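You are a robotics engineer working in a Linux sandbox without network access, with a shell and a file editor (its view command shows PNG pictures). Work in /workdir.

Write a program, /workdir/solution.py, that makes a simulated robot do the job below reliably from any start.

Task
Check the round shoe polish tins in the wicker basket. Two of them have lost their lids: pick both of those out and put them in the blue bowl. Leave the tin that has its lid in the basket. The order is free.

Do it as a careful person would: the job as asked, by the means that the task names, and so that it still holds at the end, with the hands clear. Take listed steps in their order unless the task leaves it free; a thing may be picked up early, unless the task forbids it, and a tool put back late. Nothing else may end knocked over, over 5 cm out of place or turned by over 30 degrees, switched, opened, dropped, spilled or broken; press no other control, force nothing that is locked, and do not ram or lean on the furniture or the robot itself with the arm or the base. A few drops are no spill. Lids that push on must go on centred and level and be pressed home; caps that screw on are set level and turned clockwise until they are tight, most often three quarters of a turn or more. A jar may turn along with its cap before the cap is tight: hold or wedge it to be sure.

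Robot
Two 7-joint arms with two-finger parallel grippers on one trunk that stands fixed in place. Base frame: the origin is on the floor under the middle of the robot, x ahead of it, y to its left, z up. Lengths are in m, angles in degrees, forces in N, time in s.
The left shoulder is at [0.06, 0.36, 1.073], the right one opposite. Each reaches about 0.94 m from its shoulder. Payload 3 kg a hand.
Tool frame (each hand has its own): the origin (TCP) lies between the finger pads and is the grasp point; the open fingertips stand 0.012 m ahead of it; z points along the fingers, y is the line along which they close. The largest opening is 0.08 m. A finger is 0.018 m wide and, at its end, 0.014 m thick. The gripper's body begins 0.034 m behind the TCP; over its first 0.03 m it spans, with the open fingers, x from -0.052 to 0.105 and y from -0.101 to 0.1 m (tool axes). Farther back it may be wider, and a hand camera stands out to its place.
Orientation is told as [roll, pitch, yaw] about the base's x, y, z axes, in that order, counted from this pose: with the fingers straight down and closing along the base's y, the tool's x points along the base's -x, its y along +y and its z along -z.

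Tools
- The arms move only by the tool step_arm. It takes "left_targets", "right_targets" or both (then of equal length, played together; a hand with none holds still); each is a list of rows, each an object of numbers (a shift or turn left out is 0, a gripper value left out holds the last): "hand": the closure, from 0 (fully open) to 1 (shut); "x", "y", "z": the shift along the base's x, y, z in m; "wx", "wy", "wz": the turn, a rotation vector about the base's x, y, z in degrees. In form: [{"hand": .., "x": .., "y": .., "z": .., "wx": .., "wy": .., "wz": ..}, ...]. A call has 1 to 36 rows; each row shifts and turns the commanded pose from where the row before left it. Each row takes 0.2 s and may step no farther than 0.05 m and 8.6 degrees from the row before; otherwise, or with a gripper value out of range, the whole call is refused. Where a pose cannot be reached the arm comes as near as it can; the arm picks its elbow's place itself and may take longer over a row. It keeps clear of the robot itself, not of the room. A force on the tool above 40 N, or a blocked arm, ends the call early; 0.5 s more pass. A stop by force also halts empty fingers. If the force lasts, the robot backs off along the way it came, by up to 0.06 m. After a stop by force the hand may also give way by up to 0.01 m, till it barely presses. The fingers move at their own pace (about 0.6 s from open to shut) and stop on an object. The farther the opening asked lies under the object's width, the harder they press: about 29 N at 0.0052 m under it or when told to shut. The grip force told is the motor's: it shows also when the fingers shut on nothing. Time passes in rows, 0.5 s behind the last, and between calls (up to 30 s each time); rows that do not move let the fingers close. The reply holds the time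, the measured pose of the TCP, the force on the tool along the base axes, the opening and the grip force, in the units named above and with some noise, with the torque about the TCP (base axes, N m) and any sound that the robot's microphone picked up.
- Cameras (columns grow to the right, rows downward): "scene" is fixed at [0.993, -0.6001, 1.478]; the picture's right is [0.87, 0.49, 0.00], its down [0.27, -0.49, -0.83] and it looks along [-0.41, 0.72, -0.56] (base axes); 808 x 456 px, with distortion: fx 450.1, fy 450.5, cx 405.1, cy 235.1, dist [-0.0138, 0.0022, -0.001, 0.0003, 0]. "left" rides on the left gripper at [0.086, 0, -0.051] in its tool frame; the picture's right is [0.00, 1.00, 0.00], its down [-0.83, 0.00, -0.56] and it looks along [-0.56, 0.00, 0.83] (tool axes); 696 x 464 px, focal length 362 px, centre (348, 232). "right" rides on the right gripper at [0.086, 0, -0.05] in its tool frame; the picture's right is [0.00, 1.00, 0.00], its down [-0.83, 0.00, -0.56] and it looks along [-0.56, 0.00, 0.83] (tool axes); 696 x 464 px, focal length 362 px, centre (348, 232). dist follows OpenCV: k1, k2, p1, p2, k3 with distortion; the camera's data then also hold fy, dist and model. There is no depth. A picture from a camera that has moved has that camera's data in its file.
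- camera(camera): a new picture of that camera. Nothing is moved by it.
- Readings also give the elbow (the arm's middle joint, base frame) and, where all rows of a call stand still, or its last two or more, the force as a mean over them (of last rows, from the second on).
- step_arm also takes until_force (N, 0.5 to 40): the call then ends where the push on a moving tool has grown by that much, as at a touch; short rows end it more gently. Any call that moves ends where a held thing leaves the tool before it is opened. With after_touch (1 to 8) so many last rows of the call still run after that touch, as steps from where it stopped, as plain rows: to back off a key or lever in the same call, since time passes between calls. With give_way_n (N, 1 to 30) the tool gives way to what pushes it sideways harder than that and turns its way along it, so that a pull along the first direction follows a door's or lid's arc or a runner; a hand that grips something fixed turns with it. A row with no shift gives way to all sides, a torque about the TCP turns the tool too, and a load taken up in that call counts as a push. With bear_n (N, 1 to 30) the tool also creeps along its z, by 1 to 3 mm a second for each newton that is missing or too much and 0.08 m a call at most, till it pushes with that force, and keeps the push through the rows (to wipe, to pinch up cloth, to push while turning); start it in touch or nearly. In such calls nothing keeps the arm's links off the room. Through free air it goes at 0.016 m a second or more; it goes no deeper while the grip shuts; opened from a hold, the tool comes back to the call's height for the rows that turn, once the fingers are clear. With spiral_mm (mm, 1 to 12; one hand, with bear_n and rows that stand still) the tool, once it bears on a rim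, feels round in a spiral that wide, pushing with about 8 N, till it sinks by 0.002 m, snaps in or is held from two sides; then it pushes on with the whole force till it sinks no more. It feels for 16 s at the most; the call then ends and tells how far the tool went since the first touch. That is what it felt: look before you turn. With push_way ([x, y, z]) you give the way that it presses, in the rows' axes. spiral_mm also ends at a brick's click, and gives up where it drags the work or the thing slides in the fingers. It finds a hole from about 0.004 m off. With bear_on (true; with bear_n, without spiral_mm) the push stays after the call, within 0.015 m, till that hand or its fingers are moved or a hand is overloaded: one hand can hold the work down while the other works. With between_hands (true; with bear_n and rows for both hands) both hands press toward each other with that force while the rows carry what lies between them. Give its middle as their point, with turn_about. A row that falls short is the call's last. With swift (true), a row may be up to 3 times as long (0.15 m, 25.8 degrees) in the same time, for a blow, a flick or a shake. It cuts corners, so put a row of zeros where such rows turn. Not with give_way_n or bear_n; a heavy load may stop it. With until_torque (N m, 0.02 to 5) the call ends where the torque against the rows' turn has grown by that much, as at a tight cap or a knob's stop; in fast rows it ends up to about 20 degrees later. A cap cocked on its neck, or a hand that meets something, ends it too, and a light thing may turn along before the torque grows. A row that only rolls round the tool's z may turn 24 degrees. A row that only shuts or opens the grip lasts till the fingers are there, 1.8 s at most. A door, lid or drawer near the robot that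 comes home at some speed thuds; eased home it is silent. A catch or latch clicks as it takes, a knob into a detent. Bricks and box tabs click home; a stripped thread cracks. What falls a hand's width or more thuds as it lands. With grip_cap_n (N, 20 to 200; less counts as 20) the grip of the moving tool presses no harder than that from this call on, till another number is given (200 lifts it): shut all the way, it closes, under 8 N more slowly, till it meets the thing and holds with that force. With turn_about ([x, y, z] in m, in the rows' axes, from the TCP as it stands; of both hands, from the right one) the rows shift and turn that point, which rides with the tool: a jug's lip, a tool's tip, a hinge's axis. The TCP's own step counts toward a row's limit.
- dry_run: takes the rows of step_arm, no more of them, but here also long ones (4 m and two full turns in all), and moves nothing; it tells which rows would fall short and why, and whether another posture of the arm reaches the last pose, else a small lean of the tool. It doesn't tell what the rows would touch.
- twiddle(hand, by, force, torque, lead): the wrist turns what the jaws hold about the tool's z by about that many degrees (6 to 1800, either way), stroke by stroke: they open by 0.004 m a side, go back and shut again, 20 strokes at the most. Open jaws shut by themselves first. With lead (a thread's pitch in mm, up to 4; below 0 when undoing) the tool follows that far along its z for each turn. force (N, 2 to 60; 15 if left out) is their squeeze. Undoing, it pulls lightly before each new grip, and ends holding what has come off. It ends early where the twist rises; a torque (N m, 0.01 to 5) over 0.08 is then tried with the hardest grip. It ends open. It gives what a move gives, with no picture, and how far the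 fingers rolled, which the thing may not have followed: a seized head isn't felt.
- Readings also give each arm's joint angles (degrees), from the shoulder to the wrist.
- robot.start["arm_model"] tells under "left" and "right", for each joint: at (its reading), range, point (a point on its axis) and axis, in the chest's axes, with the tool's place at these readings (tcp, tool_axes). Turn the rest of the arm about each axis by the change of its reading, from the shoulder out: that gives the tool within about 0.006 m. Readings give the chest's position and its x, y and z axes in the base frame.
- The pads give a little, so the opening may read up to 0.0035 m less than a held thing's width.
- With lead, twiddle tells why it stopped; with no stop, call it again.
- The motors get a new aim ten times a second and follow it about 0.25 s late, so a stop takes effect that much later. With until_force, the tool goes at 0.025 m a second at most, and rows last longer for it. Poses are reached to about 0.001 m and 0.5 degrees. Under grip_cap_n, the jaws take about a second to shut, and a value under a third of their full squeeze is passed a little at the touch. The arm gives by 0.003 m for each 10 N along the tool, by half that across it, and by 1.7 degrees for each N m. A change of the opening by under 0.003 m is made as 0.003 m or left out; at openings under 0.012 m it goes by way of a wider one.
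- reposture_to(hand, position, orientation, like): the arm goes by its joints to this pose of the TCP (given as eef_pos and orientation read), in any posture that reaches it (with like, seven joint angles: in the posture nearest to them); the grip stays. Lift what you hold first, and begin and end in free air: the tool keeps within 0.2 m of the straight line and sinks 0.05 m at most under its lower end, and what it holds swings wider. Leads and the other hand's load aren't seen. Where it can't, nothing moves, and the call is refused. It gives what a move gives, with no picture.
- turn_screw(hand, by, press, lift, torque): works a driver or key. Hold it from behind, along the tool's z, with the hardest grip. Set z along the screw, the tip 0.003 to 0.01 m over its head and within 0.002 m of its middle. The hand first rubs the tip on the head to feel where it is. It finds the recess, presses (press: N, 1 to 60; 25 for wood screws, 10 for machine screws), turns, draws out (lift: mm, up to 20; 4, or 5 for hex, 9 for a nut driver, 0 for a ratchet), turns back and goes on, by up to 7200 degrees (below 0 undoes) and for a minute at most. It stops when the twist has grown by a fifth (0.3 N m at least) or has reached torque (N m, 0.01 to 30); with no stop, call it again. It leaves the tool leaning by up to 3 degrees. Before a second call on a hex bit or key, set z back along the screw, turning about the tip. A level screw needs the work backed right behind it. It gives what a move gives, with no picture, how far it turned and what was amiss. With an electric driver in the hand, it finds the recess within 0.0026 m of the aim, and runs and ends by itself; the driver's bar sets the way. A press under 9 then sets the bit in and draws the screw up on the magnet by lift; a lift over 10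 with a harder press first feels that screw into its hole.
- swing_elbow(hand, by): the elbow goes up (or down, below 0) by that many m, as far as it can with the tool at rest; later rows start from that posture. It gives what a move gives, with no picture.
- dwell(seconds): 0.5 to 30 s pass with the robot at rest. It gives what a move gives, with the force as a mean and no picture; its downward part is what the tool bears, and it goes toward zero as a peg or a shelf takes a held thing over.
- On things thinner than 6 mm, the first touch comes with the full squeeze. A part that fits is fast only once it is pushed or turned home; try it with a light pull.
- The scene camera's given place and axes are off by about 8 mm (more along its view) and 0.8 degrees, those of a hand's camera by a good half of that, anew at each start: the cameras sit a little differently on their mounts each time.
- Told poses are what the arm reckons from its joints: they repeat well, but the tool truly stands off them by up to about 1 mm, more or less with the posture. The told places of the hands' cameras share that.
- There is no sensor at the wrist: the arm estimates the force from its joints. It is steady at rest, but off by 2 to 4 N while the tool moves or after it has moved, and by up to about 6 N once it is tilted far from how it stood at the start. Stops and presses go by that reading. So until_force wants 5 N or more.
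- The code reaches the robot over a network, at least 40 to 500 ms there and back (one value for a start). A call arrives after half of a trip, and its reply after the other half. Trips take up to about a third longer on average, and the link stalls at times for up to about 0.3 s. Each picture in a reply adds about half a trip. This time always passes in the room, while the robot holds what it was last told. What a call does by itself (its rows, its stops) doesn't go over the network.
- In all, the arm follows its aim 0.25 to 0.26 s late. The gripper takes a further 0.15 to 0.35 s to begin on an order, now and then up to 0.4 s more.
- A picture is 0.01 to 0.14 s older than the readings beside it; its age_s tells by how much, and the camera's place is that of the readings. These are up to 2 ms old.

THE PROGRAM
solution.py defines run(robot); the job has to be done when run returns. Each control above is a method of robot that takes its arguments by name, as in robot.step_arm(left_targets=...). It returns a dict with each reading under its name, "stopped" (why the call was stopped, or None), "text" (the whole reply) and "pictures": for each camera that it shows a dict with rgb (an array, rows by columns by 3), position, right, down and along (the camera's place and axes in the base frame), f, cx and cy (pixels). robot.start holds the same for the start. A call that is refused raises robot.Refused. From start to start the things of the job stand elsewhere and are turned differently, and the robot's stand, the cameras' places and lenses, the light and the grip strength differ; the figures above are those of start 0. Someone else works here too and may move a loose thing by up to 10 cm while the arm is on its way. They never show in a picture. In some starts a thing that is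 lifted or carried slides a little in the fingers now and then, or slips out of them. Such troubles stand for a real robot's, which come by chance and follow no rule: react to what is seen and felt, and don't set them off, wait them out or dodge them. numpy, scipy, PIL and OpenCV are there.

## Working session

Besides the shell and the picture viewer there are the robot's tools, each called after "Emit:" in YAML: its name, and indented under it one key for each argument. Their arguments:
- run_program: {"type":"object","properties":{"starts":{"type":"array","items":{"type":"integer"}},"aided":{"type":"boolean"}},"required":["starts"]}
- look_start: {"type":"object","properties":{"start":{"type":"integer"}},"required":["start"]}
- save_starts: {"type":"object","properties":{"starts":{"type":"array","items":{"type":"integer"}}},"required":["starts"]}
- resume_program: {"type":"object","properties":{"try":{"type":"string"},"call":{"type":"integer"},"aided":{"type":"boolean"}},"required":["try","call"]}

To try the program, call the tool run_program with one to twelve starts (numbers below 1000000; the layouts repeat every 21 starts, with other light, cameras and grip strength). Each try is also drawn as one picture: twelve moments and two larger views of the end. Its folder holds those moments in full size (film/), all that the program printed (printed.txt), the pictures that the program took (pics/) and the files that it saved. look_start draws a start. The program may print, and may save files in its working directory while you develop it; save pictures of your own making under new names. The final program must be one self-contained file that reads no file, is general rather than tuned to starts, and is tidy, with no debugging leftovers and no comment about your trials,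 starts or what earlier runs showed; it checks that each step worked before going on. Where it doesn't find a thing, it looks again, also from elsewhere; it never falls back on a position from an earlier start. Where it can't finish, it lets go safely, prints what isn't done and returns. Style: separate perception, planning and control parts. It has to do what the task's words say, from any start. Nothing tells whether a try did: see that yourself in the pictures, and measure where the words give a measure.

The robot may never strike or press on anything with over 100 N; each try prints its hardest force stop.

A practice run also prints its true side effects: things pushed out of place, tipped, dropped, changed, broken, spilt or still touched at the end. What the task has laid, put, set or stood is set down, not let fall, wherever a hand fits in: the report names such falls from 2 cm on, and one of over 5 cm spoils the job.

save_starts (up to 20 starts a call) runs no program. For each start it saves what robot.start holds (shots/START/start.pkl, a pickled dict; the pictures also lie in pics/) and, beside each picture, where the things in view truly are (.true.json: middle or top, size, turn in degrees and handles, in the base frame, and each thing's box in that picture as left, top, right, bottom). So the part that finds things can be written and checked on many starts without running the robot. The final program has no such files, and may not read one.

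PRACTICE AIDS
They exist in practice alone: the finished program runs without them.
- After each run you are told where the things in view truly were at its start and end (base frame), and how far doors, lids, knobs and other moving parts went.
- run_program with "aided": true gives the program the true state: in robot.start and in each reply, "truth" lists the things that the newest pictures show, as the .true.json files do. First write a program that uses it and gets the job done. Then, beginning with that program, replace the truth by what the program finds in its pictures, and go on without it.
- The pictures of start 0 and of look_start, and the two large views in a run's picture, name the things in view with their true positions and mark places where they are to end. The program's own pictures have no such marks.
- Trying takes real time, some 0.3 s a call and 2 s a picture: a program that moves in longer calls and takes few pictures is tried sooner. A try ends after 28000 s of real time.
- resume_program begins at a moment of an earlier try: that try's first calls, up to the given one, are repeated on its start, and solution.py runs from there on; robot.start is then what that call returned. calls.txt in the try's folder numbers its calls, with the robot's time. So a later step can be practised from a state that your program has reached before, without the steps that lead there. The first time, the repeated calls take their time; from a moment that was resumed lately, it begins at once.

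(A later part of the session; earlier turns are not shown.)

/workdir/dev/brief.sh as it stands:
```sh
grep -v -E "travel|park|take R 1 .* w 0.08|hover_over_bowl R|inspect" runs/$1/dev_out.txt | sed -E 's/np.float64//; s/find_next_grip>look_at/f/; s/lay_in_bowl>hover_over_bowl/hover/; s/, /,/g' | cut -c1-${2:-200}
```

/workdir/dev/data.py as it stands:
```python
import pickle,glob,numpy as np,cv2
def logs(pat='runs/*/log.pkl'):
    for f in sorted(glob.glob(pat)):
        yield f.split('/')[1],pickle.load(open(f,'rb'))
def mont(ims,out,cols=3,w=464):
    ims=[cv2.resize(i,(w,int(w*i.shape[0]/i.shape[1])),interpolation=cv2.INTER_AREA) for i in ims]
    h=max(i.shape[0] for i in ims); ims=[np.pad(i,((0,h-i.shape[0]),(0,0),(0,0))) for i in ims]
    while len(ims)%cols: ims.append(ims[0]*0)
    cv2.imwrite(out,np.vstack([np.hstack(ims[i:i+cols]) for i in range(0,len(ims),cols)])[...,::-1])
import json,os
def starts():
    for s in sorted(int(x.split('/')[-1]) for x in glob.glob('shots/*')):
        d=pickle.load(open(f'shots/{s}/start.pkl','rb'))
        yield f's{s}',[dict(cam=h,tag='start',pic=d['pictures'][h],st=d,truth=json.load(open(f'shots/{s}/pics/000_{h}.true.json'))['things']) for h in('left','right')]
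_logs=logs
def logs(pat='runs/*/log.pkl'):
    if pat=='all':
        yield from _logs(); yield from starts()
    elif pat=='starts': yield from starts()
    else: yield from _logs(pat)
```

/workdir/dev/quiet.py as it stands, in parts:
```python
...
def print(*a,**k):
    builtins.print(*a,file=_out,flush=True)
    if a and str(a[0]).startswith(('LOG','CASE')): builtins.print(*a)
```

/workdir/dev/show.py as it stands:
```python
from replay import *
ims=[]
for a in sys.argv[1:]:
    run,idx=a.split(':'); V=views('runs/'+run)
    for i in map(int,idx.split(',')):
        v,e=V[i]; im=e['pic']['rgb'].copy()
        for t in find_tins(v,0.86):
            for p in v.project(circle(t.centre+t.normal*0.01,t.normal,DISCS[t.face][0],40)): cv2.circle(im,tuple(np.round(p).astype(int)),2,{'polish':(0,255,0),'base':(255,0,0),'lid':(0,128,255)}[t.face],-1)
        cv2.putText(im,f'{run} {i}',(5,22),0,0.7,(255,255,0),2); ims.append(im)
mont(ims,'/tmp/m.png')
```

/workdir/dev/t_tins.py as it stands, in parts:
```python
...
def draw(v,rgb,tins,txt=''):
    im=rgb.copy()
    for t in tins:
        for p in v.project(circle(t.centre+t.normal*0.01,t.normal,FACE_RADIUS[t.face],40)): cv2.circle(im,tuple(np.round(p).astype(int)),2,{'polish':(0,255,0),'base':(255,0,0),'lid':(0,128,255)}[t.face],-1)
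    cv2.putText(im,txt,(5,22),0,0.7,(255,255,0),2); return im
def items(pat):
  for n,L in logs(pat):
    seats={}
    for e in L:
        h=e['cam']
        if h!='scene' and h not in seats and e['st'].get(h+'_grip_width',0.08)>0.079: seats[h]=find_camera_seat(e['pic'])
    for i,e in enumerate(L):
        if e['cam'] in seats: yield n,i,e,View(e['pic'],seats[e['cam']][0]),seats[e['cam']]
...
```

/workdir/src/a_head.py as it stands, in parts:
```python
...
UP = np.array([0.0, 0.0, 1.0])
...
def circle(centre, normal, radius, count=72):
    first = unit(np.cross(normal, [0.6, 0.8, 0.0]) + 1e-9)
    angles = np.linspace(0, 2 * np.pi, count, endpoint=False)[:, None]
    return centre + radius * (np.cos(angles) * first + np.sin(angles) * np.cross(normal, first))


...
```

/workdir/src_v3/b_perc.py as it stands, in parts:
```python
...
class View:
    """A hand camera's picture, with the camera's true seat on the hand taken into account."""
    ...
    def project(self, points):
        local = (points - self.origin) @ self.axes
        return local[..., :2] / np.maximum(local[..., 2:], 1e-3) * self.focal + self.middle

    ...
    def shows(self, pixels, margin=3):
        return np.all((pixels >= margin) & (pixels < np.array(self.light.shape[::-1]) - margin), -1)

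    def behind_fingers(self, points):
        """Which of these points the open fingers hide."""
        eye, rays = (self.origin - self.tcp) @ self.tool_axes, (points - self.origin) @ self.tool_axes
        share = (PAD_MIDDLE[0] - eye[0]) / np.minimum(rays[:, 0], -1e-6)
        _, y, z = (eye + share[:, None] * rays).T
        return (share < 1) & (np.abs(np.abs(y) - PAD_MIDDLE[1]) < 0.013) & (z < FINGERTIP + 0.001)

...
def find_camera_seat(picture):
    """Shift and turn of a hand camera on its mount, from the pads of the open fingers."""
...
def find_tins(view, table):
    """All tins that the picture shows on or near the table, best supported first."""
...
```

View /workdir/runs/024_start3/film.png

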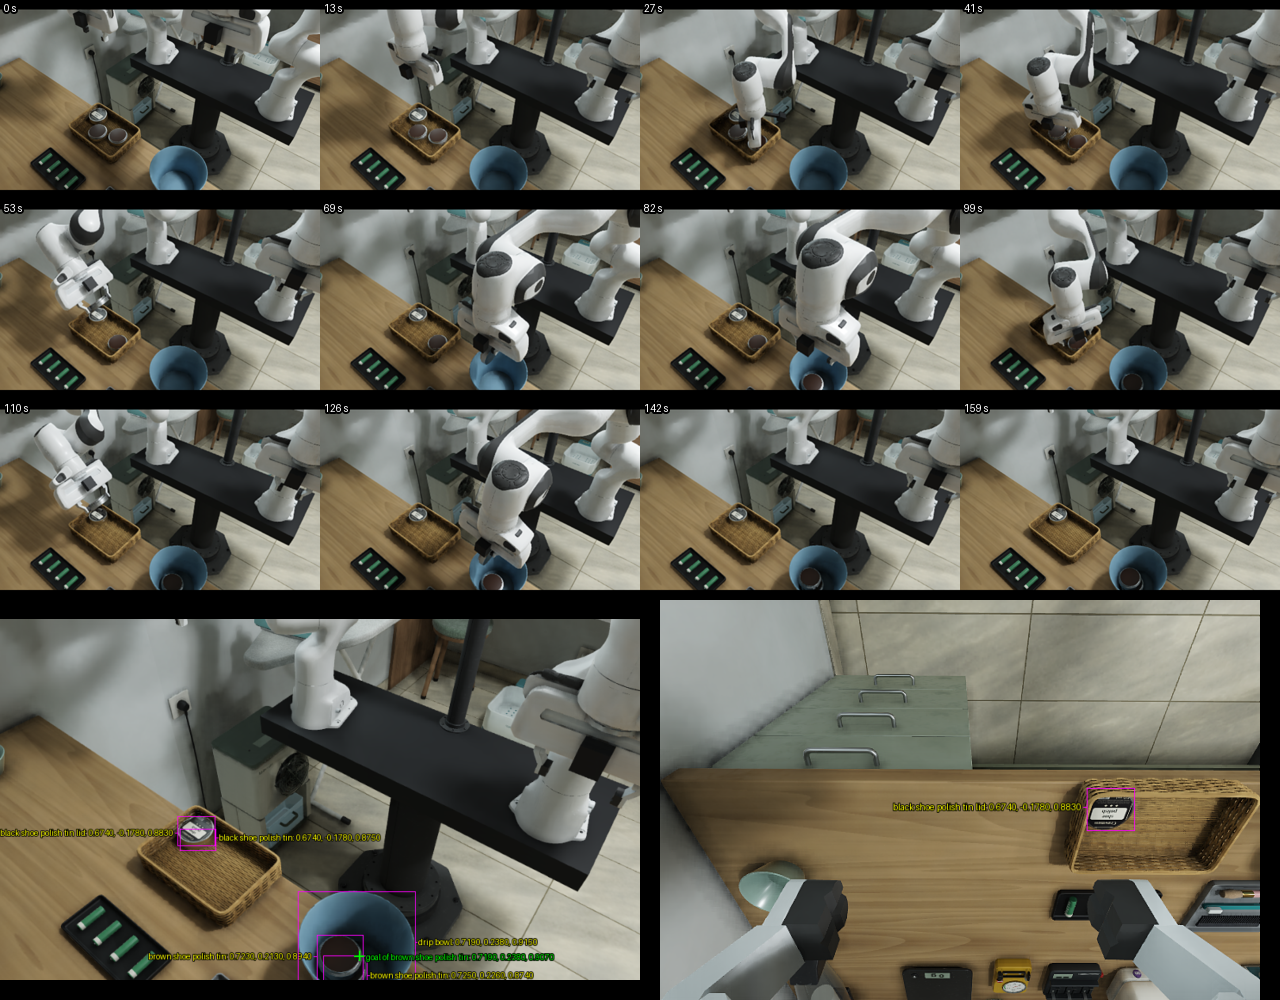

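```bash
cd /workdir; bash dev/brief.sh 023_start7 200 | tail -32;  bash dev/brief.sh 023_start12 200 | sed -n '55,100p'; cat dev/replay.py
```

```text
110 f LOOK left #31 [0.653,0.203,0.874]/0 [0.665,0.192,0.915]/0 [0.702,-0.278,0.894]/35
   PLAN [('polish',[0.703,-0.277,0.893],35,False)] bowl [0.6662 0.1975 0.9709] [([-0.011,0.011,-0.1],0)] -> None
112 f LOOK left #32 [0.653,0.203,0.874]/0 [0.665,0.192,0.915]/0 [0.702,-0.278,0.894]/35
   PLAN [('polish',[0.703,-0.277,0.893],35,False)] bowl [0.6655 0.1858 0.9709] [([-0.011,0.011,-0.1],0)] -> None
115 f LOOK right #33 [0.653,0.203,0.874]/0 [0.665,0.192,0.915]/0 [0.702,-0.278,0.894]/35
   PLAN [('polish',[0.701,-0.277,0.894],35,False)] bowl [0.6655 0.1858 0.9709] [([-0.011,0.011,-0.1],0)] -> None
118 f LOOK left #34 [0.653,0.203,0.874]/0 [0.665,0.192,0.915]/0 [0.702,-0.278,0.894]/35
   PLAN [('polish',[0.701,-0.277,0.894],35,False)] bowl [0.6655 0.1858 0.9709] [([-0.011,0.011,-0.1],0)] -> None
121 f LOOK right #35 [0.653,0.203,0.874]/0 [0.665,0.192,0.915]/0 [0.702,-0.278,0.894]/35
   PLAN [('polish',[0.706,-0.277,0.894],35,False)] bowl [0.6655 0.1858 0.9709] [([-0.011,0.011,-0.1],0)] -> None
123 f LOOK right #36 [0.653,0.203,0.874]/0 [0.665,0.192,0.915]/0 [0.702,-0.278,0.894]/35
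   PLAN [('polish',[0.707,-0.288,0.887],35,False)] bowl [0.6655 0.1858 0.9709] [([-0.011,0.011,-0.1],0)] -> None
126 f LOOK left #37 [0.653,0.203,0.874]/0 [0.665,0.192,0.915]/0 [0.702,-0.278,0.894]/35
   PLAN [('polish',[0.707,-0.288,0.887],35,False)] bowl [0.6682 0.1948 0.9709] [([-0.011,0.011,-0.1],0)] -> None
128 f LOOK left #38 [0.653,0.203,0.874]/0 [0.665,0.192,0.915]/0 [0.702,-0.278,0.894]/35
   PLAN [('polish',[0.707,-0.288,0.887],35,False)] bowl [0.6682 0.1948 0.9709] [([-0.011,0.011,-0.1],0)] -> None
131 f LOOK right #39 [0.653,0.203,0.874]/0 [0.665,0.192,0.915]/0 [0.702,-0.278,0.894]/35
   PLAN [('polish',[0.707,-0.288,0.887],35,False)] bowl [0.6682 0.1948 0.9709] [([-0.011,0.011,-0.1],0)] -> None
134 f LOOK left #40 [0.653,0.203,0.874]/0 [0.665,0.192,0.915]/0 [0.702,-0.278,0.894]/35
   PLAN [('polish',[0.707,-0.288,0.887],35,False)] bowl [0.6682 0.1948 0.9709] [([-0.011,0.011,-0.1],0)] -> None
137 f LOOK right #41 [0.653,0.203,0.874]/0 [0.665,0.192,0.915]/0 [0.702,-0.278,0.894]/35
   PLAN [('polish',[0.703,-0.279,0.893],34,False)] bowl [0.6682 0.1948 0.9709] [([-0.011,0.011,-0.1],0)] -> None
139 f LOOK right #42 [0.653,0.203,0.874]/0 [0.665,0.192,0.915]/0 [0.702,-0.278,0.894]/35
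   PLAN [('polish',[0.703,-0.279,0.893],34,False)] bowl [0.6682 0.1948 0.9709] [([-0.011,0.011,-0.1],0)] -> None
142 f LOOK left #43 [0.653,0.203,0.874]/0 [0.665,0.192,0.915]/0 [0.702,-0.278,0.894]/35
   PLAN [('polish',[0.703,-0.279,0.893],34,False)] bowl [0.6656 0.1913 0.9709] [([-0.011,0.011,-0.1],0)] -> None
144 f LOOK left #44 [0.653,0.203,0.874]/0 [0.665,0.192,0.915]/0 [0.702,-0.278,0.894]/35
   PLAN [('polish',[0.703,-0.279,0.893],34,False)] bowl [0.6646 0.191  0.9709] [([-0.011,0.011,-0.1],0)] -> None
147 f LOOK right #45 [0.653,0.203,0.874]/0 [0.665,0.192,0.915]/0 [0.702,-0.278,0.894]/35
   PLAN [('polish',[0.701,-0.276,0.893],35,False)] bowl [0.6646 0.191  0.9709] [([-0.011,0.011,-0.1],0)] -> None
150 f LOOK left #46 [0.653,0.203,0.874]/0 [0.665,0.192,0.915]/0 [0.702,-0.278,0.894]/35
   PLAN [('polish',[0.701,-0.276,0.893],35,False)] bowl [0.6646 0.191  0.9709] [([-0.011,0.011,-0.1],0)] -> None
69 t159 slide R 1 [0.7273,-0.1541,1.0036] [0,0,37] w 0.05 F [1,0,4] 
70 t164 slide R 23 [0.7297,-0.1537,0.8982] [0,0,37] w 0.05 F [1,0,2] stopped in row 23 (right hand): the force on the tool changed by as mu
71 t168 slide R 13 [0.7595,-0.114,0.8981] [0,0,37] w 0.05 F [0,0,7] 
72 t169 slide R 2 [0.7591,-0.1136,0.9441] [0,0,37] w 0.05 F [-1,1,3] 
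73 t170 slide R 1 [0.759,-0.1138,0.9449] [0,0,37] w 0.08 F [-2,1,3] 
75 f LOOK right #18 [0.726,0.137,0.874]/0 [0.733,0.118,0.915]/0 [0.76,-0.115,0.875]/180
   PLAN [('base',[0.758,-0.115,0.877],0,False)] bowl [0.7328 0.1173 0.9703] [([-0.006,0.019,-0.099],0)] -> ('right','offer',22,0,0,(0.0),None)
77 come_above>confirm LOOK right #19 [0.726,0.137,0.874]/0 [0.733,0.118,0.915]/0 [0.76,-0.115,0.875]/180
78 t180 take R 10 [0.7594,-0.1151,0.9101] [0,0,22] w 0.08 F [-1,0,2] 
79 take>confirm LOOK right #20 [0.726,0.137,0.874]/0 [0.733,0.118,0.915]/0 [0.76,-0.115,0.875]/180
80 t183 take R 7 [0.7595,-0.1138,0.8806] [0,0,22] w 0.08 F [0,2,2] 
81 t185 take R 1 [0.7597,-0.1141,0.8808] [0,0,22] w 0.0708 F [0,1,3] 
82 t190 offer R 19 [0.7528,-0.134,1.0288] [0,-45,90] w 0.0708 F [2,0,-1] 
   DROP L
83 t192 hand_over>hand_over L 1 [0.4794,0.3997,1.2045] [0,0,0] w 0.0376 F [-1,0,-2] 
84 t196 hand_over>hand_over>come_for_tin L 15 [0.7523,-0.0848,1.0722] [-45,0,0] w 0.0376 F [2,-1,-2] 
85 hand_over>hand_over LOOK right #21 [0.726,0.137,0.874]/0 [0.733,0.118,0.915]/0 [0.753,-0.132,1.025]/135
86 t199 hand_over>hand_over>come_for_tin L 8 [0.7519,-0.1132,1.0438] [-45,0,0] w 0.0376 F [1,-1,-2] 
87 t200 hand_over>hand_over L 1 [0.7524,-0.1135,1.0433] [-45,0,0] w 0.02 F [1,0,-2] 
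88 t202 hand_over>hand_over>release R 1 [0.753,-0.1343,1.0287] [0,-45,90] w 0.08 F [2,2,2] 
89 t203 hand_over>hand_over R 2 [0.7522,-0.1905,1.086] [0,-45,90] w 0.08 F [1,2,0] 
90 t205 hand_over L 1 [0.752,-0.1138,1.0431] [-45,0,0] w 0.05 F [1,0,-3]  heard: thud
91 t206 hand_over L 1 [0.752,-0.1138,1.0431] [-45,0,0] w 0.0 F [1,0,-3] 
92 t207 hand_over>check_hold L 1 [0.752,-0.1138,1.0431] [-45,0,0] w 0.0 F [1,0,-3] 
93 t209 recover>free_hands L 1 [0.752,-0.1138,1.0431] [-45,0,0] w 0.038 F [1,0,-3] 
94 t210 recover>free_hands L 2 [0.7512,-0.0569,1.0991] [-45,0,0] w 0.038 F [1,-1,-2] 
95 t212 recover>free_hands L 1 [0.7517,-0.0567,1.0997] [-45,0,0] w 0.0796 F [2,0,-2] 
98 f LOOK right #22 [0.726,0.137,0.874]/0 [0.733,0.118,0.915]/0 [0.773,-0.216,0.89]/27
100 f LOOK right #23 [0.726,0.137,0.874]/0 [0.733,0.118,0.915]/0 [0.773,-0.216,0.89]/27
   PLAN [('polish',[0.773,-0.214,0.89],26,False)] bowl [0.7328 0.1173 0.9703] [([-0.006,0.019,-0.099],0)] -> None
102 f LOOK right #24 [0.726,0.137,0.874]/0 [0.733,0.118,0.915]/0 [0.773,-0.216,0.89]/27
   PLAN [('polish',[0.773,-0.216,0.89],26,False)] bowl [0.7328 0.1173 0.9703] [([-0.006,0.019,-0.099],0)] -> None
104 f LOOK right #25 [0.726,0.137,0.874]/0 [0.733,0.118,0.915]/0 [0.773,-0.216,0.89]/27
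   PLAN [('polish',[0.773,-0.218,0.89],26,False)] bowl [0.7323 0.119  0.9703] [([-0.006,0.019,-0.099],0)] -> None
106 f LOOK right #26 [0.726,0.137,0.874]/0 [0.733,0.118,0.915]/0 [0.773,-0.216,0.89]/27
   PLAN [('polish',[0.773,-0.218,0.891],26,False)] bowl [0.7324 0.1192 0.9703] [([-0.006,0.019,-0.099],0)] -> None
109 f LOOK left #27 [0.726,0.137,0.874]/0 [0.733,0.118,0.915]/0 [0.773,-0.216,0.89]/27
   PLAN [('polish',[0.773,-0.218,0.891],26,False)] bowl [0.7324 0.1192 0.9703] [([-0.006,0.019,-0.099],0)] -> None
112 f LOOK right #28 [0.726,0.137,0.874]/0 [0.733,0.118,0.915]/0 [0.773,-0.216,0.89]/27
   PLAN [('polish',[0.774,-0.213,0.89],26,False)] bowl [0.7324 0.1192 0.9703] [([-0.006,0.019,-0.099],0)] -> ('right','offer',14,10,-0.006,(2.0),None)
114 come_above>confirm LOOK right #29 [0.726,0.137,0.874]/0 [0.733,0.118,0.915]/0 [0.773,-0.216,0.89]/27
115 t252 take R 7 [0.7799,-0.2135,0.9384] [0,10,14] w 0.08 F [0,1,3] 
116 take>confirm LOOK right #30 [0.726,0.137,0.874]/0 [0.733,0.118,0.915]/0 [0.773,-0.216,0.89]/27
117 t255 take R 10 [0.7799,-0.2128,0.9191] [0,10,15] w 0.08 F [0,2,5] stopped in row 8 (right hand): the force on the tool changed by as muc
119 f LOOK right #31 [0.726,0.137,0.874]/0 [0.733,0.118,0.915]/0 [0.773,-0.216,0.89]/27
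121 f LOOK right #32 [0.726,0.137,0.874]/0 [0.733,0.118,0.915]/0 [0.773,-0.216,0.89]/27
import sys,time,pickle; sys.path.insert(0,'dev')
from data import *
exec(''.join(open(f).read() for f in sorted(glob.glob('src/*.py'))))
def views(run):
    log=pickle.load(open(run+'/log.pkl','rb')); seats={}
    for h in SIDE:
        j=json.load(open(f'{run}/pics/000_{h}.json')); p={k:np.array(v) if isinstance(v,list) else v for k,v in j.items()}
        p['rgb']=cv2.imread(f'{run}/pics/000_{h}.png')[...,::-1].copy(); seats[h]=find_camera_seat(p)[0]
    return [(View(e['pic'],seats[e['cam']]),e) for e in log]
if __name__=='__main__':
  for run in sys.argv[1:]:
    w=World(); print(run)
    for i,(v,e) in enumerate(views(run)):
        if i==0: w.measure_table(v); continue
        if e['tag'] not in('look_at','confirm'): continue
        b=w.basket; w.update(v)
        if w.basket is not b: print(' ',i,e['cam'],e['tag'],round(v.tcp[2],2),np.round(w.basket.rim[:2],3),round(np.degrees(w.basket.yaw),1),end=';')
    print()
```

```bash
cd /workdir; python3 dev/show.py 023_start2:21,22 023_start7:33,35 023_start12:22,23
```

```text
(no output)
```

View /tmp/m.png

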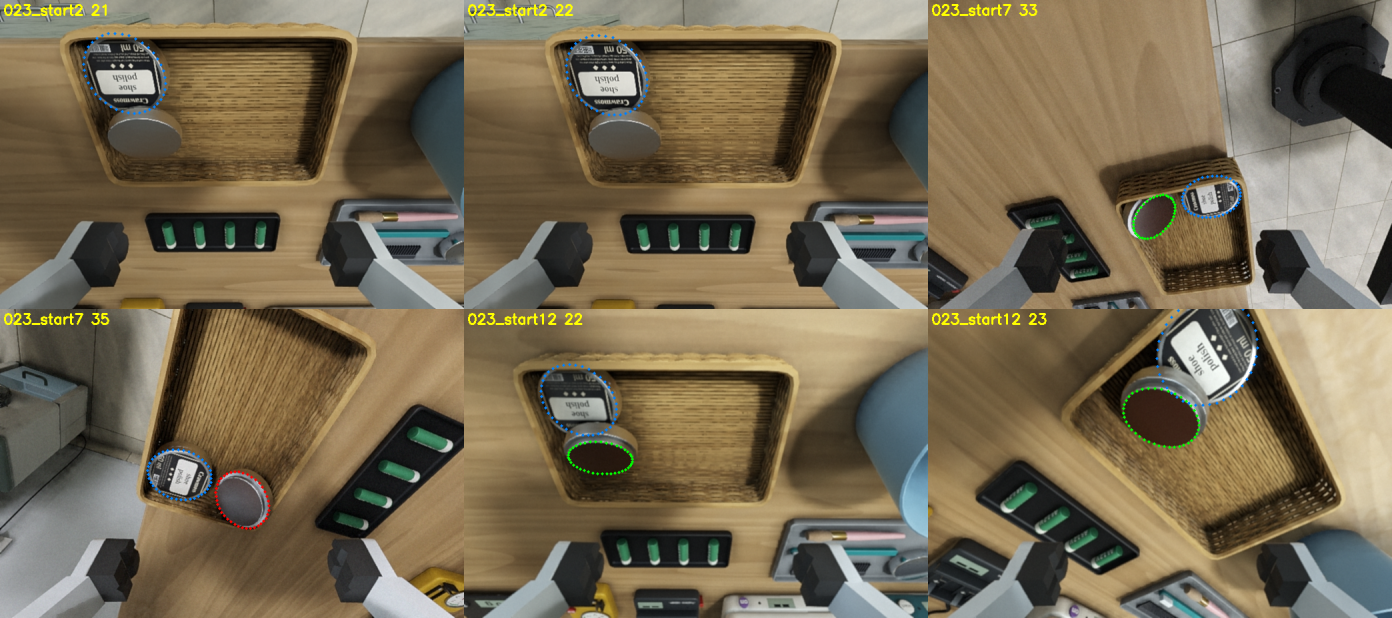

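```bash
cd /workdir; bash dev/brief.sh 023_start2 170 | sed -n '80,130p' | cut -c1-170
```

```text
   PLAN [] bowl [0.7025 0.1811 0.9697] [([0.001,-0.015,-0.098],0)] -> None
100 f LOOK left #25 [0.723,-0.171,0.887]/155 [0.703,0.18,0.915]/0 [0.703,0.165,0.874]/0
   PLAN [] bowl [0.7025 0.1807 0.9697] [([0.001,-0.015,-0.098],0)] -> None
102 f LOOK left #26 [0.723,-0.171,0.887]/155 [0.703,0.18,0.915]/0 [0.703,0.165,0.874]/0
   PLAN [] bowl [0.7025 0.1807 0.9697] [([0.001,-0.015,-0.098],0)] -> None
105 f LOOK right #27 [0.723,-0.171,0.887]/155 [0.703,0.18,0.915]/0 [0.703,0.165,0.874]/0
   PLAN [] bowl [0.7025 0.1807 0.9697] [([0.001,-0.015,-0.098],0)] -> None
108 f LOOK left #28 [0.723,-0.171,0.887]/155 [0.703,0.18,0.915]/0 [0.703,0.165,0.874]/0
   PLAN [] bowl [0.7025 0.1807 0.9697] [([0.001,-0.015,-0.098],0)] -> None
111 f LOOK right #29 [0.723,-0.171,0.887]/155 [0.703,0.18,0.915]/0 [0.703,0.165,0.874]/0
   PLAN [] bowl [0.7025 0.1807 0.9697] [([0.001,-0.015,-0.098],0)] -> None
113 f LOOK right #30 [0.723,-0.171,0.887]/155 [0.703,0.18,0.915]/0 [0.703,0.165,0.874]/0
   PLAN [] bowl [0.7025 0.1807 0.9697] [([0.001,-0.015,-0.098],0)] -> None
115 f LOOK right #31 [0.723,-0.171,0.887]/155 [0.703,0.18,0.915]/0 [0.703,0.165,0.874]/0
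   PLAN [] bowl [0.7054 0.1845 0.9697] [([0.001,-0.015,-0.098],0)] -> None
118 f LOOK left #32 [0.723,-0.171,0.887]/155 [0.703,0.18,0.915]/0 [0.703,0.165,0.874]/0
   PLAN [] bowl [0.7022 0.1809 0.9697] [([0.001,-0.015,-0.098],0)] -> None
120 f LOOK left #33 [0.723,-0.171,0.887]/155 [0.703,0.18,0.915]/0 [0.703,0.165,0.874]/0
   PLAN [] bowl [0.7022 0.1809 0.9697] [([0.001,-0.015,-0.098],0)] -> None
123 f LOOK right #34 [0.723,-0.171,0.887]/155 [0.703,0.18,0.915]/0 [0.703,0.165,0.874]/0
   PLAN [] bowl [0.7022 0.1809 0.9697] [([0.001,-0.015,-0.098],0)] -> None
126 f LOOK left #35 [0.723,-0.171,0.887]/155 [0.703,0.18,0.915]/0 [0.703,0.165,0.874]/0
   PLAN [] bowl [0.7022 0.1809 0.9697] [([0.001,-0.015,-0.098],0)] -> None
129 f LOOK right #36 [0.723,-0.171,0.887]/155 [0.703,0.18,0.915]/0 [0.703,0.165,0.874]/0
   PLAN [] bowl [0.7022 0.1809 0.9697] [([0.001,-0.015,-0.098],0)] -> None
131 f LOOK right #37 [0.723,-0.171,0.887]/155 [0.703,0.18,0.915]/0 [0.703,0.165,0.874]/0
   PLAN [] bowl [0.7022 0.1809 0.9697] [([0.001,-0.015,-0.098],0)] -> None
133 f LOOK right #38 [0.723,-0.171,0.887]/155 [0.703,0.18,0.915]/0 [0.703,0.165,0.874]/0
135 f LOOK right #39 [0.723,-0.171,0.887]/155 [0.703,0.18,0.915]/0 [0.703,0.165,0.874]/0
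137 f LOOK right #40 [0.723,-0.171,0.887]/155 [0.703,0.18,0.915]/0 [0.703,0.165,0.874]/0
139 f LOOK right #41 [0.723,-0.171,0.887]/155 [0.703,0.18,0.915]/0 [0.703,0.165,0.874]/0
   PLAN [('base',[0.725,-0.171,0.886],0,False)] bowl [0.7022 0.1809 0.9697] [([0.001,-0.015,-0.098],0)] -> ('right','slide',53,0,0,(5.2),array([-9.89949484e-03, 6.9296464
141 come_above>confirm LOOK right #42 [0.723,-0.171,0.887]/155 [0.703,0.18,0.915]/0 [0.703,0.165,0.874]/0
143 f LOOK right #43 [0.723,-0.171,0.887]/155 [0.703,0.18,0.915]/0 [0.703,0.165,0.874]/0
   PLAN [] bowl [0.7022 0.1809 0.9697] [([0.001,-0.015,-0.098],0)] -> None
145 f LOOK right #44 [0.723,-0.171,0.887]/155 [0.703,0.18,0.915]/0 [0.703,0.165,0.874]/0
   PLAN [] bowl [0.7026 0.1807 0.9697] [([0.001,-0.015,-0.098],0)] -> None
151 f LOOK right #46 [0.723,-0.171,0.887]/155 [0.703,0.18,0.915]/0 [0.703,0.165,0.874]/0
   PLAN [] bowl [0.7026 0.1807 0.9697] [([0.001,-0.015,-0.098],0)] -> None
154 f LOOK left #47 [0.723,-0.171,0.887]/155 [0.703,0.18,0.915]/0 [0.703,0.165,0.874]/0
   PLAN [] bowl [0.7026 0.1807 0.9697] [([0.001,-0.015,-0.098],0)] -> None
156 f LOOK left #48 [0.723,-0.171,0.887]/155 [0.703,0.18,0.915]/0 [0.703,0.165,0.874]/0
   PLAN [] bowl [0.7026 0.1807 0.9697] [([0.001,-0.015,-0.098],0)] -> None
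159 f LOOK right #49 [0.723,-0.171,0.887]/155 [0.703,0.18,0.915]/0 [0.703,0.165,0.874]/0
   PLAN [] bowl [0.7026 0.1807 0.9697] [([0.001,-0.015,-0.098],0)] -> None
162 f LOOK left #50 [0.723,-0.171,0.887]/155 [0.703,0.18,0.915]/0 [0.703,0.165,0.874]/0
   PLAN [] bowl [0.7026 0.1807 0.9697] [([0.001,-0.015,-0.098],0)] -> None
165 f LOOK right #51 [0.723,-0.171,0.887]/155 [0.703,0.18,0.915]/0 [0.703,0.165,0.874]/0
   PLAN [] bowl [0.7026 0.1807 0.9697] [([0.001,-0.015,-0.098],0)] -> None
167 f LOOK right #52 [0.723,-0.171,0.887]/155 [0.703,0.18,0.915]/0 [0.703,0.165,0.874]/0
   PLAN [] bowl [0.7026 0.1807 0.9697] [([0.001,-0.015,-0.098],0)] -> None
```

```bash
cd /workdir; python3 dev/show.py 023_start2:30,31,37,38,39,40,41,42,43
```

```text
(no output)
```

View /tmp/m.png

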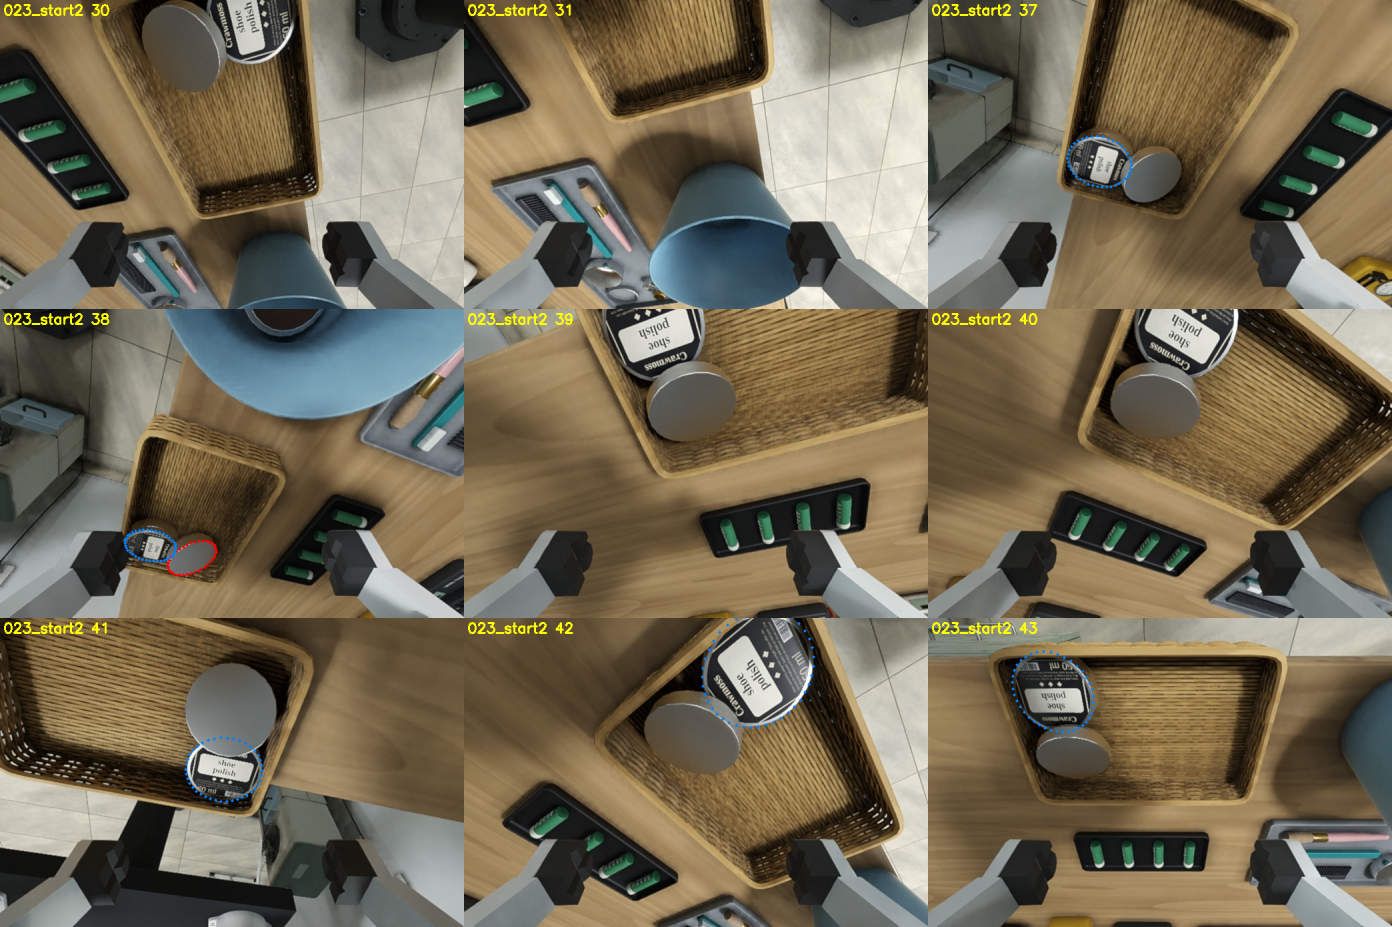

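```bash
cd /workdir; cat dev/t_tins.py; cat dev/data.py; cat dev/ed.py; cat dev/t_rand.py; ls runs
```

```text
import sys,time; sys.path.insert(0,'dev')
from data import *
exec(open('src/a_head.py').read()+open('src/b_perc.py').read())
FACE_RADIUS={k:v[0] for k,v in DISCS.items() if k!='bowl'}
def draw(v,rgb,tins,txt=''):
    im=rgb.copy()
    for t in tins:
        for p in v.project(circle(t.centre+t.normal*0.01,t.normal,FACE_RADIUS[t.face],40)): cv2.circle(im,tuple(np.round(p).astype(int)),2,{'polish':(0,255,0),'base':(255,0,0),'lid':(0,128,255)}[t.face],-1)
    cv2.putText(im,txt,(5,22),0,0.7,(255,255,0),2); return im
def items(pat):
  for n,L in logs(pat):
    seats={}
    for e in L:
        h=e['cam']
        if h!='scene' and h not in seats and e['st'].get(h+'_grip_width',0.08)>0.079: seats[h]=find_camera_seat(e['pic'])
    for i,e in enumerate(L):
        if e['cam'] in seats: yield n,i,e,View(e['pic'],seats[e['cam']][0]),seats[e['cam']]
if __name__=='__main__':
  rows=[];miss=[];false=[];t0=time.time();cnt=0
  for n,i,e,v,seat in items(sys.argv[1]):
    tins=find_tins(v,0.86); cnt+=1
    T=[t for t in e['truth'] or [] if t['name'].endswith('polish tin')]; used=set()
    for t in T:
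        c=np.array(t['centre']); kind='lid' if t['name'].startswith('black') else 'polish' if t['tilt']<90 else 'base'
        m=[x for x in tins if np.linalg.norm(x.centre-c)<0.022]
        px=v.project(circle(c+[0,0,.01],UP,0.036)); vis=v.shows(px).all() and not ((px[:,1]>335)&(abs(px[:,0]-348)>135)).any()
        if m:
            x=m[0]; used.add(id(x)); rows.append((n,i,e['tag'],kind,x.face,t['tilt'],np.degrees(x.tilt),None if x.other_pose is None else np.degrees(np.arccos(x.other_pose[1][2])),x.score,(x.centre-c),v.tool_axes,np.linalg.norm(c-v.origin),e['cam']))
        elif vis and e['tag'] not in('held','offer','pre','pre2','at','taken','in','down','open') and c[2]<0.91: miss.append((kind,draw(v,e['pic']['rgb'],tins,f"{n} {i} miss {kind} {t['tilt']}")))
    for x in tins:
        if id(x) not in used and 0.84<x.centre[2]<0.94: false.append(draw(v,e['pic']['rgb'],[x],f"{n} {i} false {np.round(x.centre,2)} {x.score:.2f}"))
  print('pics',cnt,'s/pic',(time.time()-t0)/cnt,'hits',len(rows),'miss',{k:sum(m[0]==k for m in miss) for k in FACE_RADIUS},'false',len(false))
  for k in FACE_RADIUS:
    for lo,hi in [(0,0.14),(0.14,0.22),(0.22,0.3),(0.3,1)]:
        R=[r for r in rows if r[3]==k and r[5] in(0,180) and lo<r[11]<hi and r[7] is None]
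        if R: E=np.array([r[9]@r[10] for r in R])*1e3; print(k,lo,len(R),'tool err med',np.round(np.median(E,0),2),'sd',np.round(E.std(0),2),'max',np.round(abs(E).max(0),1),'score',np.round(np.percentile([r[8] for r in R],[5,50]),2))
  print('wrong face',[(r[0],r[1],r[3],r[4]) for r in rows if r[3]!=r[4]])
  print('flat as tilted',[(r[0],r[1],r[3],round(r[6])) for r in rows if r[5] in(0,180) and r[7] is not None])
  print('tilted',[(r[5],round(r[6]),r[7] and round(r[7]),round(1e3*np.linalg.norm(r[9]))) for r in rows if 3<r[5]<177][:60])
  pickle.dump((rows,miss,false),open('/tmp/res.pkl','wb'))
import pickle,glob,numpy as np,cv2
def logs(pat='runs/*/log.pkl'):
    for f in sorted(glob.glob(pat)):
        yield f.split('/')[1],pickle.load(open(f,'rb'))
def mont(ims,out,cols=3,w=464):
    ims=[cv2.resize(i,(w,int(w*i.shape[0]/i.shape[1])),interpolation=cv2.INTER_AREA) for i in ims]
    h=max(i.shape[0] for i in ims); ims=[np.pad(i,((0,h-i.shape[0]),(0,0),(0,0))) for i in ims]
    while len(ims)%cols: ims.append(ims[0]*0)
    cv2.imwrite(out,np.vstack([np.hstack(ims[i:i+cols]) for i in range(0,len(ims),cols)])[...,::-1])
import json,os
def starts():
    for s in sorted(int(x.split('/')[-1]) for x in glob.glob('shots/*')):
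        d=pickle.load(open(f'shots/{s}/start.pkl','rb'))
        yield f's{s}',[dict(cam=h,tag='start',pic=d['pictures'][h],st=d,truth=json.load(open(f'shots/{s}/pics/000_{h}.true.json'))['things']) for h in('left','right')]
_logs=logs
def logs(pat='runs/*/log.pkl'):
    if pat=='all':
        yield from _logs(); yield from starts()
    elif pat=='starts': yield from starts()
    else: yield from _logs(pat)
def sub(path, a, b):
    path='/workdir/src/'+path
    s=open(path).read()
    assert s.count(a)==1,(path,a,s.count(a))
    open(path,'w').write(s.replace(a,b))
def cut(path,a,b,new):
    path='/workdir/src/'+path
    s=open(path).read(); i=s.index(a); j=s.index(b,i+1) if b else len(s)
    open(path,'w').write(s[:i]+new+s[j:])
from t_plan import *
from multiprocessing import Pool
from collections import Counter
def one(a):
    k,mode=a; rng=np.random.default_rng(k); w=layout(k%20); w.is_bare=lambda p: (p[...,0]>w.basket.rim[0]-0.12)&(p[...,0]<w.basket.rim[0]+0.14)
    keep=w.loose[1:] if rng.random()<0.5 else []
    for _ in range(5000):
        if mode=='basket':
            u=np.clip(rng.uniform(-1.4,1.4,2),-1,1); c=at_height(w.basket.rim+np.r_[u*(BASKET_INSIDE-0.036),0],0.875)
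        elif mode=='bowl':
            an=rng.uniform(0,6.28); c=at_height(w.bowl.rim+rng.uniform(0.1,0.15)*np.array([np.cos(an),np.sin(an),0]),0.87)
        else: c=at_height(w.basket.rim+[rng.uniform(-0.08,0.12),rng.uniform(-0.25,0.3),0],0.87)
        if mode!='basket' and w.basket.beyond_wall(c)<0.042 or not w.is_bare(c) or gap(c,w.bowl.rim)<0.1: continue
        if all(gap(c,t.centre)>0.0725 for t in keep+[w.lidded]): break
    else: return None
    t=Tin('polish',c,UP); w.loose=keep+[t]; steps=[]; T=0; info=[]
    while w.loose and len(steps)<8:
        t0=time.time(); g=plan_grip(w,[]); T=max(T,time.time()-t0)
        if not g: steps.append('NONE'); break
        steps.append(g.purpose); info.append(desc(w,g))
        if g.purpose=='offer': w.loose.remove(g.tin)
        elif g.purpose=='relay':
            w.loose.remove(g.tin); r=plan_rest(w,g.hand,g.hold,g.position)
            if not r: steps.append('NOREST'); break
            w.loose.append(Tin('polish',r[0]+r[1]@g.hold.centre,UP))
        else: g.tin.centre=g.tin.centre+g.shift
    return k,tuple(s for s in steps if s!='offer'),T,np.round(c[:2],3),np.round((c-w.bowl.rim)[:2],3),info
if __name__=='__main__':
  for mode in sys.argv[2:]:
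    R=[r for r in Pool(os.cpu_count()).map(one,[(k,mode) for k in range(int(sys.argv[1]))]) if r]
    print(mode,Counter(r[1] for r in R),'time',round(max(r[2] for r in R),1))
    for r in [r for r in R if len(r[1])>2 or 'NONE' in r[1] or 'NOREST' in r[1]][:12]: print('  ',r[0],r[1],r[3],r[4],r[5][:1])
002_start0
003_start0
004_start21
004_start42
005_start30
005_start51
005_start72
005_start9
006_start114
006_start51
006_start9
006_start93
007_start135
007_start156
007_start177
007_start30
007_start9
007_start93
008_start0
008_start156
009_start1
009_start10
009_start12
009_start2
009_start3
009_start4
009_start5
009_start6
009_start7
009_start8
010_start0
010_start9
011_start0
011_start9
012_start0
012_start13
012_start14
012_start15
012_start18
012_start9
013_start9
014_start1
014_start11
014_start15
014_start16
014_start17
014_start19
014_start2
014_start9
015_start1
016_start1
016_start10
016_start135
016_start16
016_start21
016_start30
016_start42
016_start93
017_start21
018_start11
019_start0
019_start1
019_start18
019_start7
020_start1
020_start10
020_start135
020_start16
020_start21
020_start30
020_start42
020_start93
021_start30
022_start30
023_start12
023_start18
023_start2
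023_start3
023_start5
023_start7
024_start3
```

```bash
cd /workdir; cat > dev/t_base.py <<'E'
# pictures with a leaning or base-up tin on the table
from t_tins import *
from multiprocessing import Pool
def collect():
    out=[]
    for n,L in logs():
        seats={};last=None
        for i,e in enumerate(L):
            h=e['cam']
            if h=='scene': continue
            if h not in seats and e['st'].get(h+'_grip_width',0.08)>0.079: seats[h]=find_camera_seat(e['pic'])
            if h not in seats or e['tag'] not in('look_at','confirm'): continue
            v=View(e['pic'],seats[h][0])
            for t in e['truth'] or []:
                if t['name'].startswith('brown') and t['tilt']>3 and t['centre'][2]<0.92:
                    c=np.array(t['centre']); px=v.project(circle(c+[0,0,.01],UP,0.036))
                    if v.shows(px).all() and not v.behind_fingers(circle(c+[0,0,.01],UP,0.036)).mean()>0.1 and np.linalg.norm(c-v.origin)<0.33:
                        key=(n,tuple(np.round(v.origin,2)),tuple(c))
                        if key not in [o[0] for o in out]: out.append((key,n,i,e['pic'],seats[h][0],t))
    pickle.dump(out,open('/tmp/base.pkl','wb')); print(len(out))
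def one(o):
    key,n,i,pic,seat,t=o; v=View(pic,seat); tins=find_tins(v,0.86); c=np.array(t['centre'])
    m=[x for x in tins if np.linalg.norm(x.centre-c)<0.025]
    kind='polish' if t['tilt']<90 else 'base'; tilt=min(t['tilt'],180-t['tilt'])
    if not m: res='miss'
    else:
        x=m[0]; tl=[np.degrees(x.tilt)]+([np.degrees(np.arccos(x.other_pose[1][2]))] if x.other_pose else [])
        res='face' if x.face!=kind else 'ok' if min(abs(a-tilt) for a in tl)<10 else 'tilt'
    return kind,tilt>8,res,draw(v,pic['rgb'],tins,f"{n} {i} {res} {t['tilt']}")
if __name__=='__main__':
    from collections import Counter
    if not os.path.exists('/tmp/base.pkl'): collect()
    O=pickle.load(open('/tmp/base.pkl','rb')); R=Pool(2).map(one,O)
    print(sorted(Counter(r[:3] for r in R).items())); print(Counter((o[1],r[0],r[1],r[2]) for o,r in zip(O,R) if r[2]!='ok'))
    bad=[r[3] for r in R if r[2]!='ok']; pickle.dump(bad,open('/tmp/bad.pkl','wb')); mont(bad[::max(1,len(bad)//16)][:16],'/tmp/m.png',4,348)
E
time OMP_NUM_THREADS=1 python3 dev/t_base.py
```

```text
157
[(('base', False, 'ok'), 36), (('base', True, 'miss'), 47), (('base', True, 'ok'), 2), (('base', True, 'tilt'), 1), (('polish', True, 'face'), 2), (('polish', True, 'miss'), 14), (('polish', True, 'ok'), 55)]
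Counter({('023_start2', 'base', True, 'miss'): 32, ('023_start12', 'polish', True, 'miss'): 7, ('011_start0', 'base', True, 'miss'): 6, ('011_start9', 'base', True, 'miss'): 6, ('016_start93', 'polish', True, 'miss'): 6, ('023_start12', 'base', True, 'miss'): 3, ('023_start7', 'polish', True, 'face'): 2, ('023_start2', 'base', True, 'tilt'): 1, ('023_start3', 'polish', True, 'miss'): 1})
real	0m44.870s
user	0m54.336s
sys	0m5.170s
```

```bash
cd /workdir; cat > /tmp/v.py <<'E'
import sys; sys.path.insert(0,'/workdir/dev')
from t_base import *
O=[o for o in pickle.load(open('/tmp/base.pkl','rb')) if 90<o[5]['tilt']<172]
ims=[]
for o in O[1::5][:10]:
    v=View(o[3],o[4]); u=v.project(np.array(o[5]['centre'])).astype(int)
    def crop(a):
        a=np.pad(a,[(100,100),(100,100)]+[(0,0)]*(a.ndim-2))[u[1]:u[1]+200,u[0]:u[0]+200]
        return a if a.ndim==3 else np.repeat((np.clip(a,0,1)*255).astype(np.uint8)[...,None],3,2)
    g=np.hypot(*np.gradient(np.log(v.light+0.05)))
    g=cv2.GaussianBlur(g,(0,0),1.0)
    ims+=[crop(o[3]['rgb']),crop(0.8-v.warm),crop(g*10),crop(0.8-v.warm-8*g)]
mont(ims,'/tmp/m.png',8,170)
E
python3 /tmp/v.py
```

```text
(no output)
```

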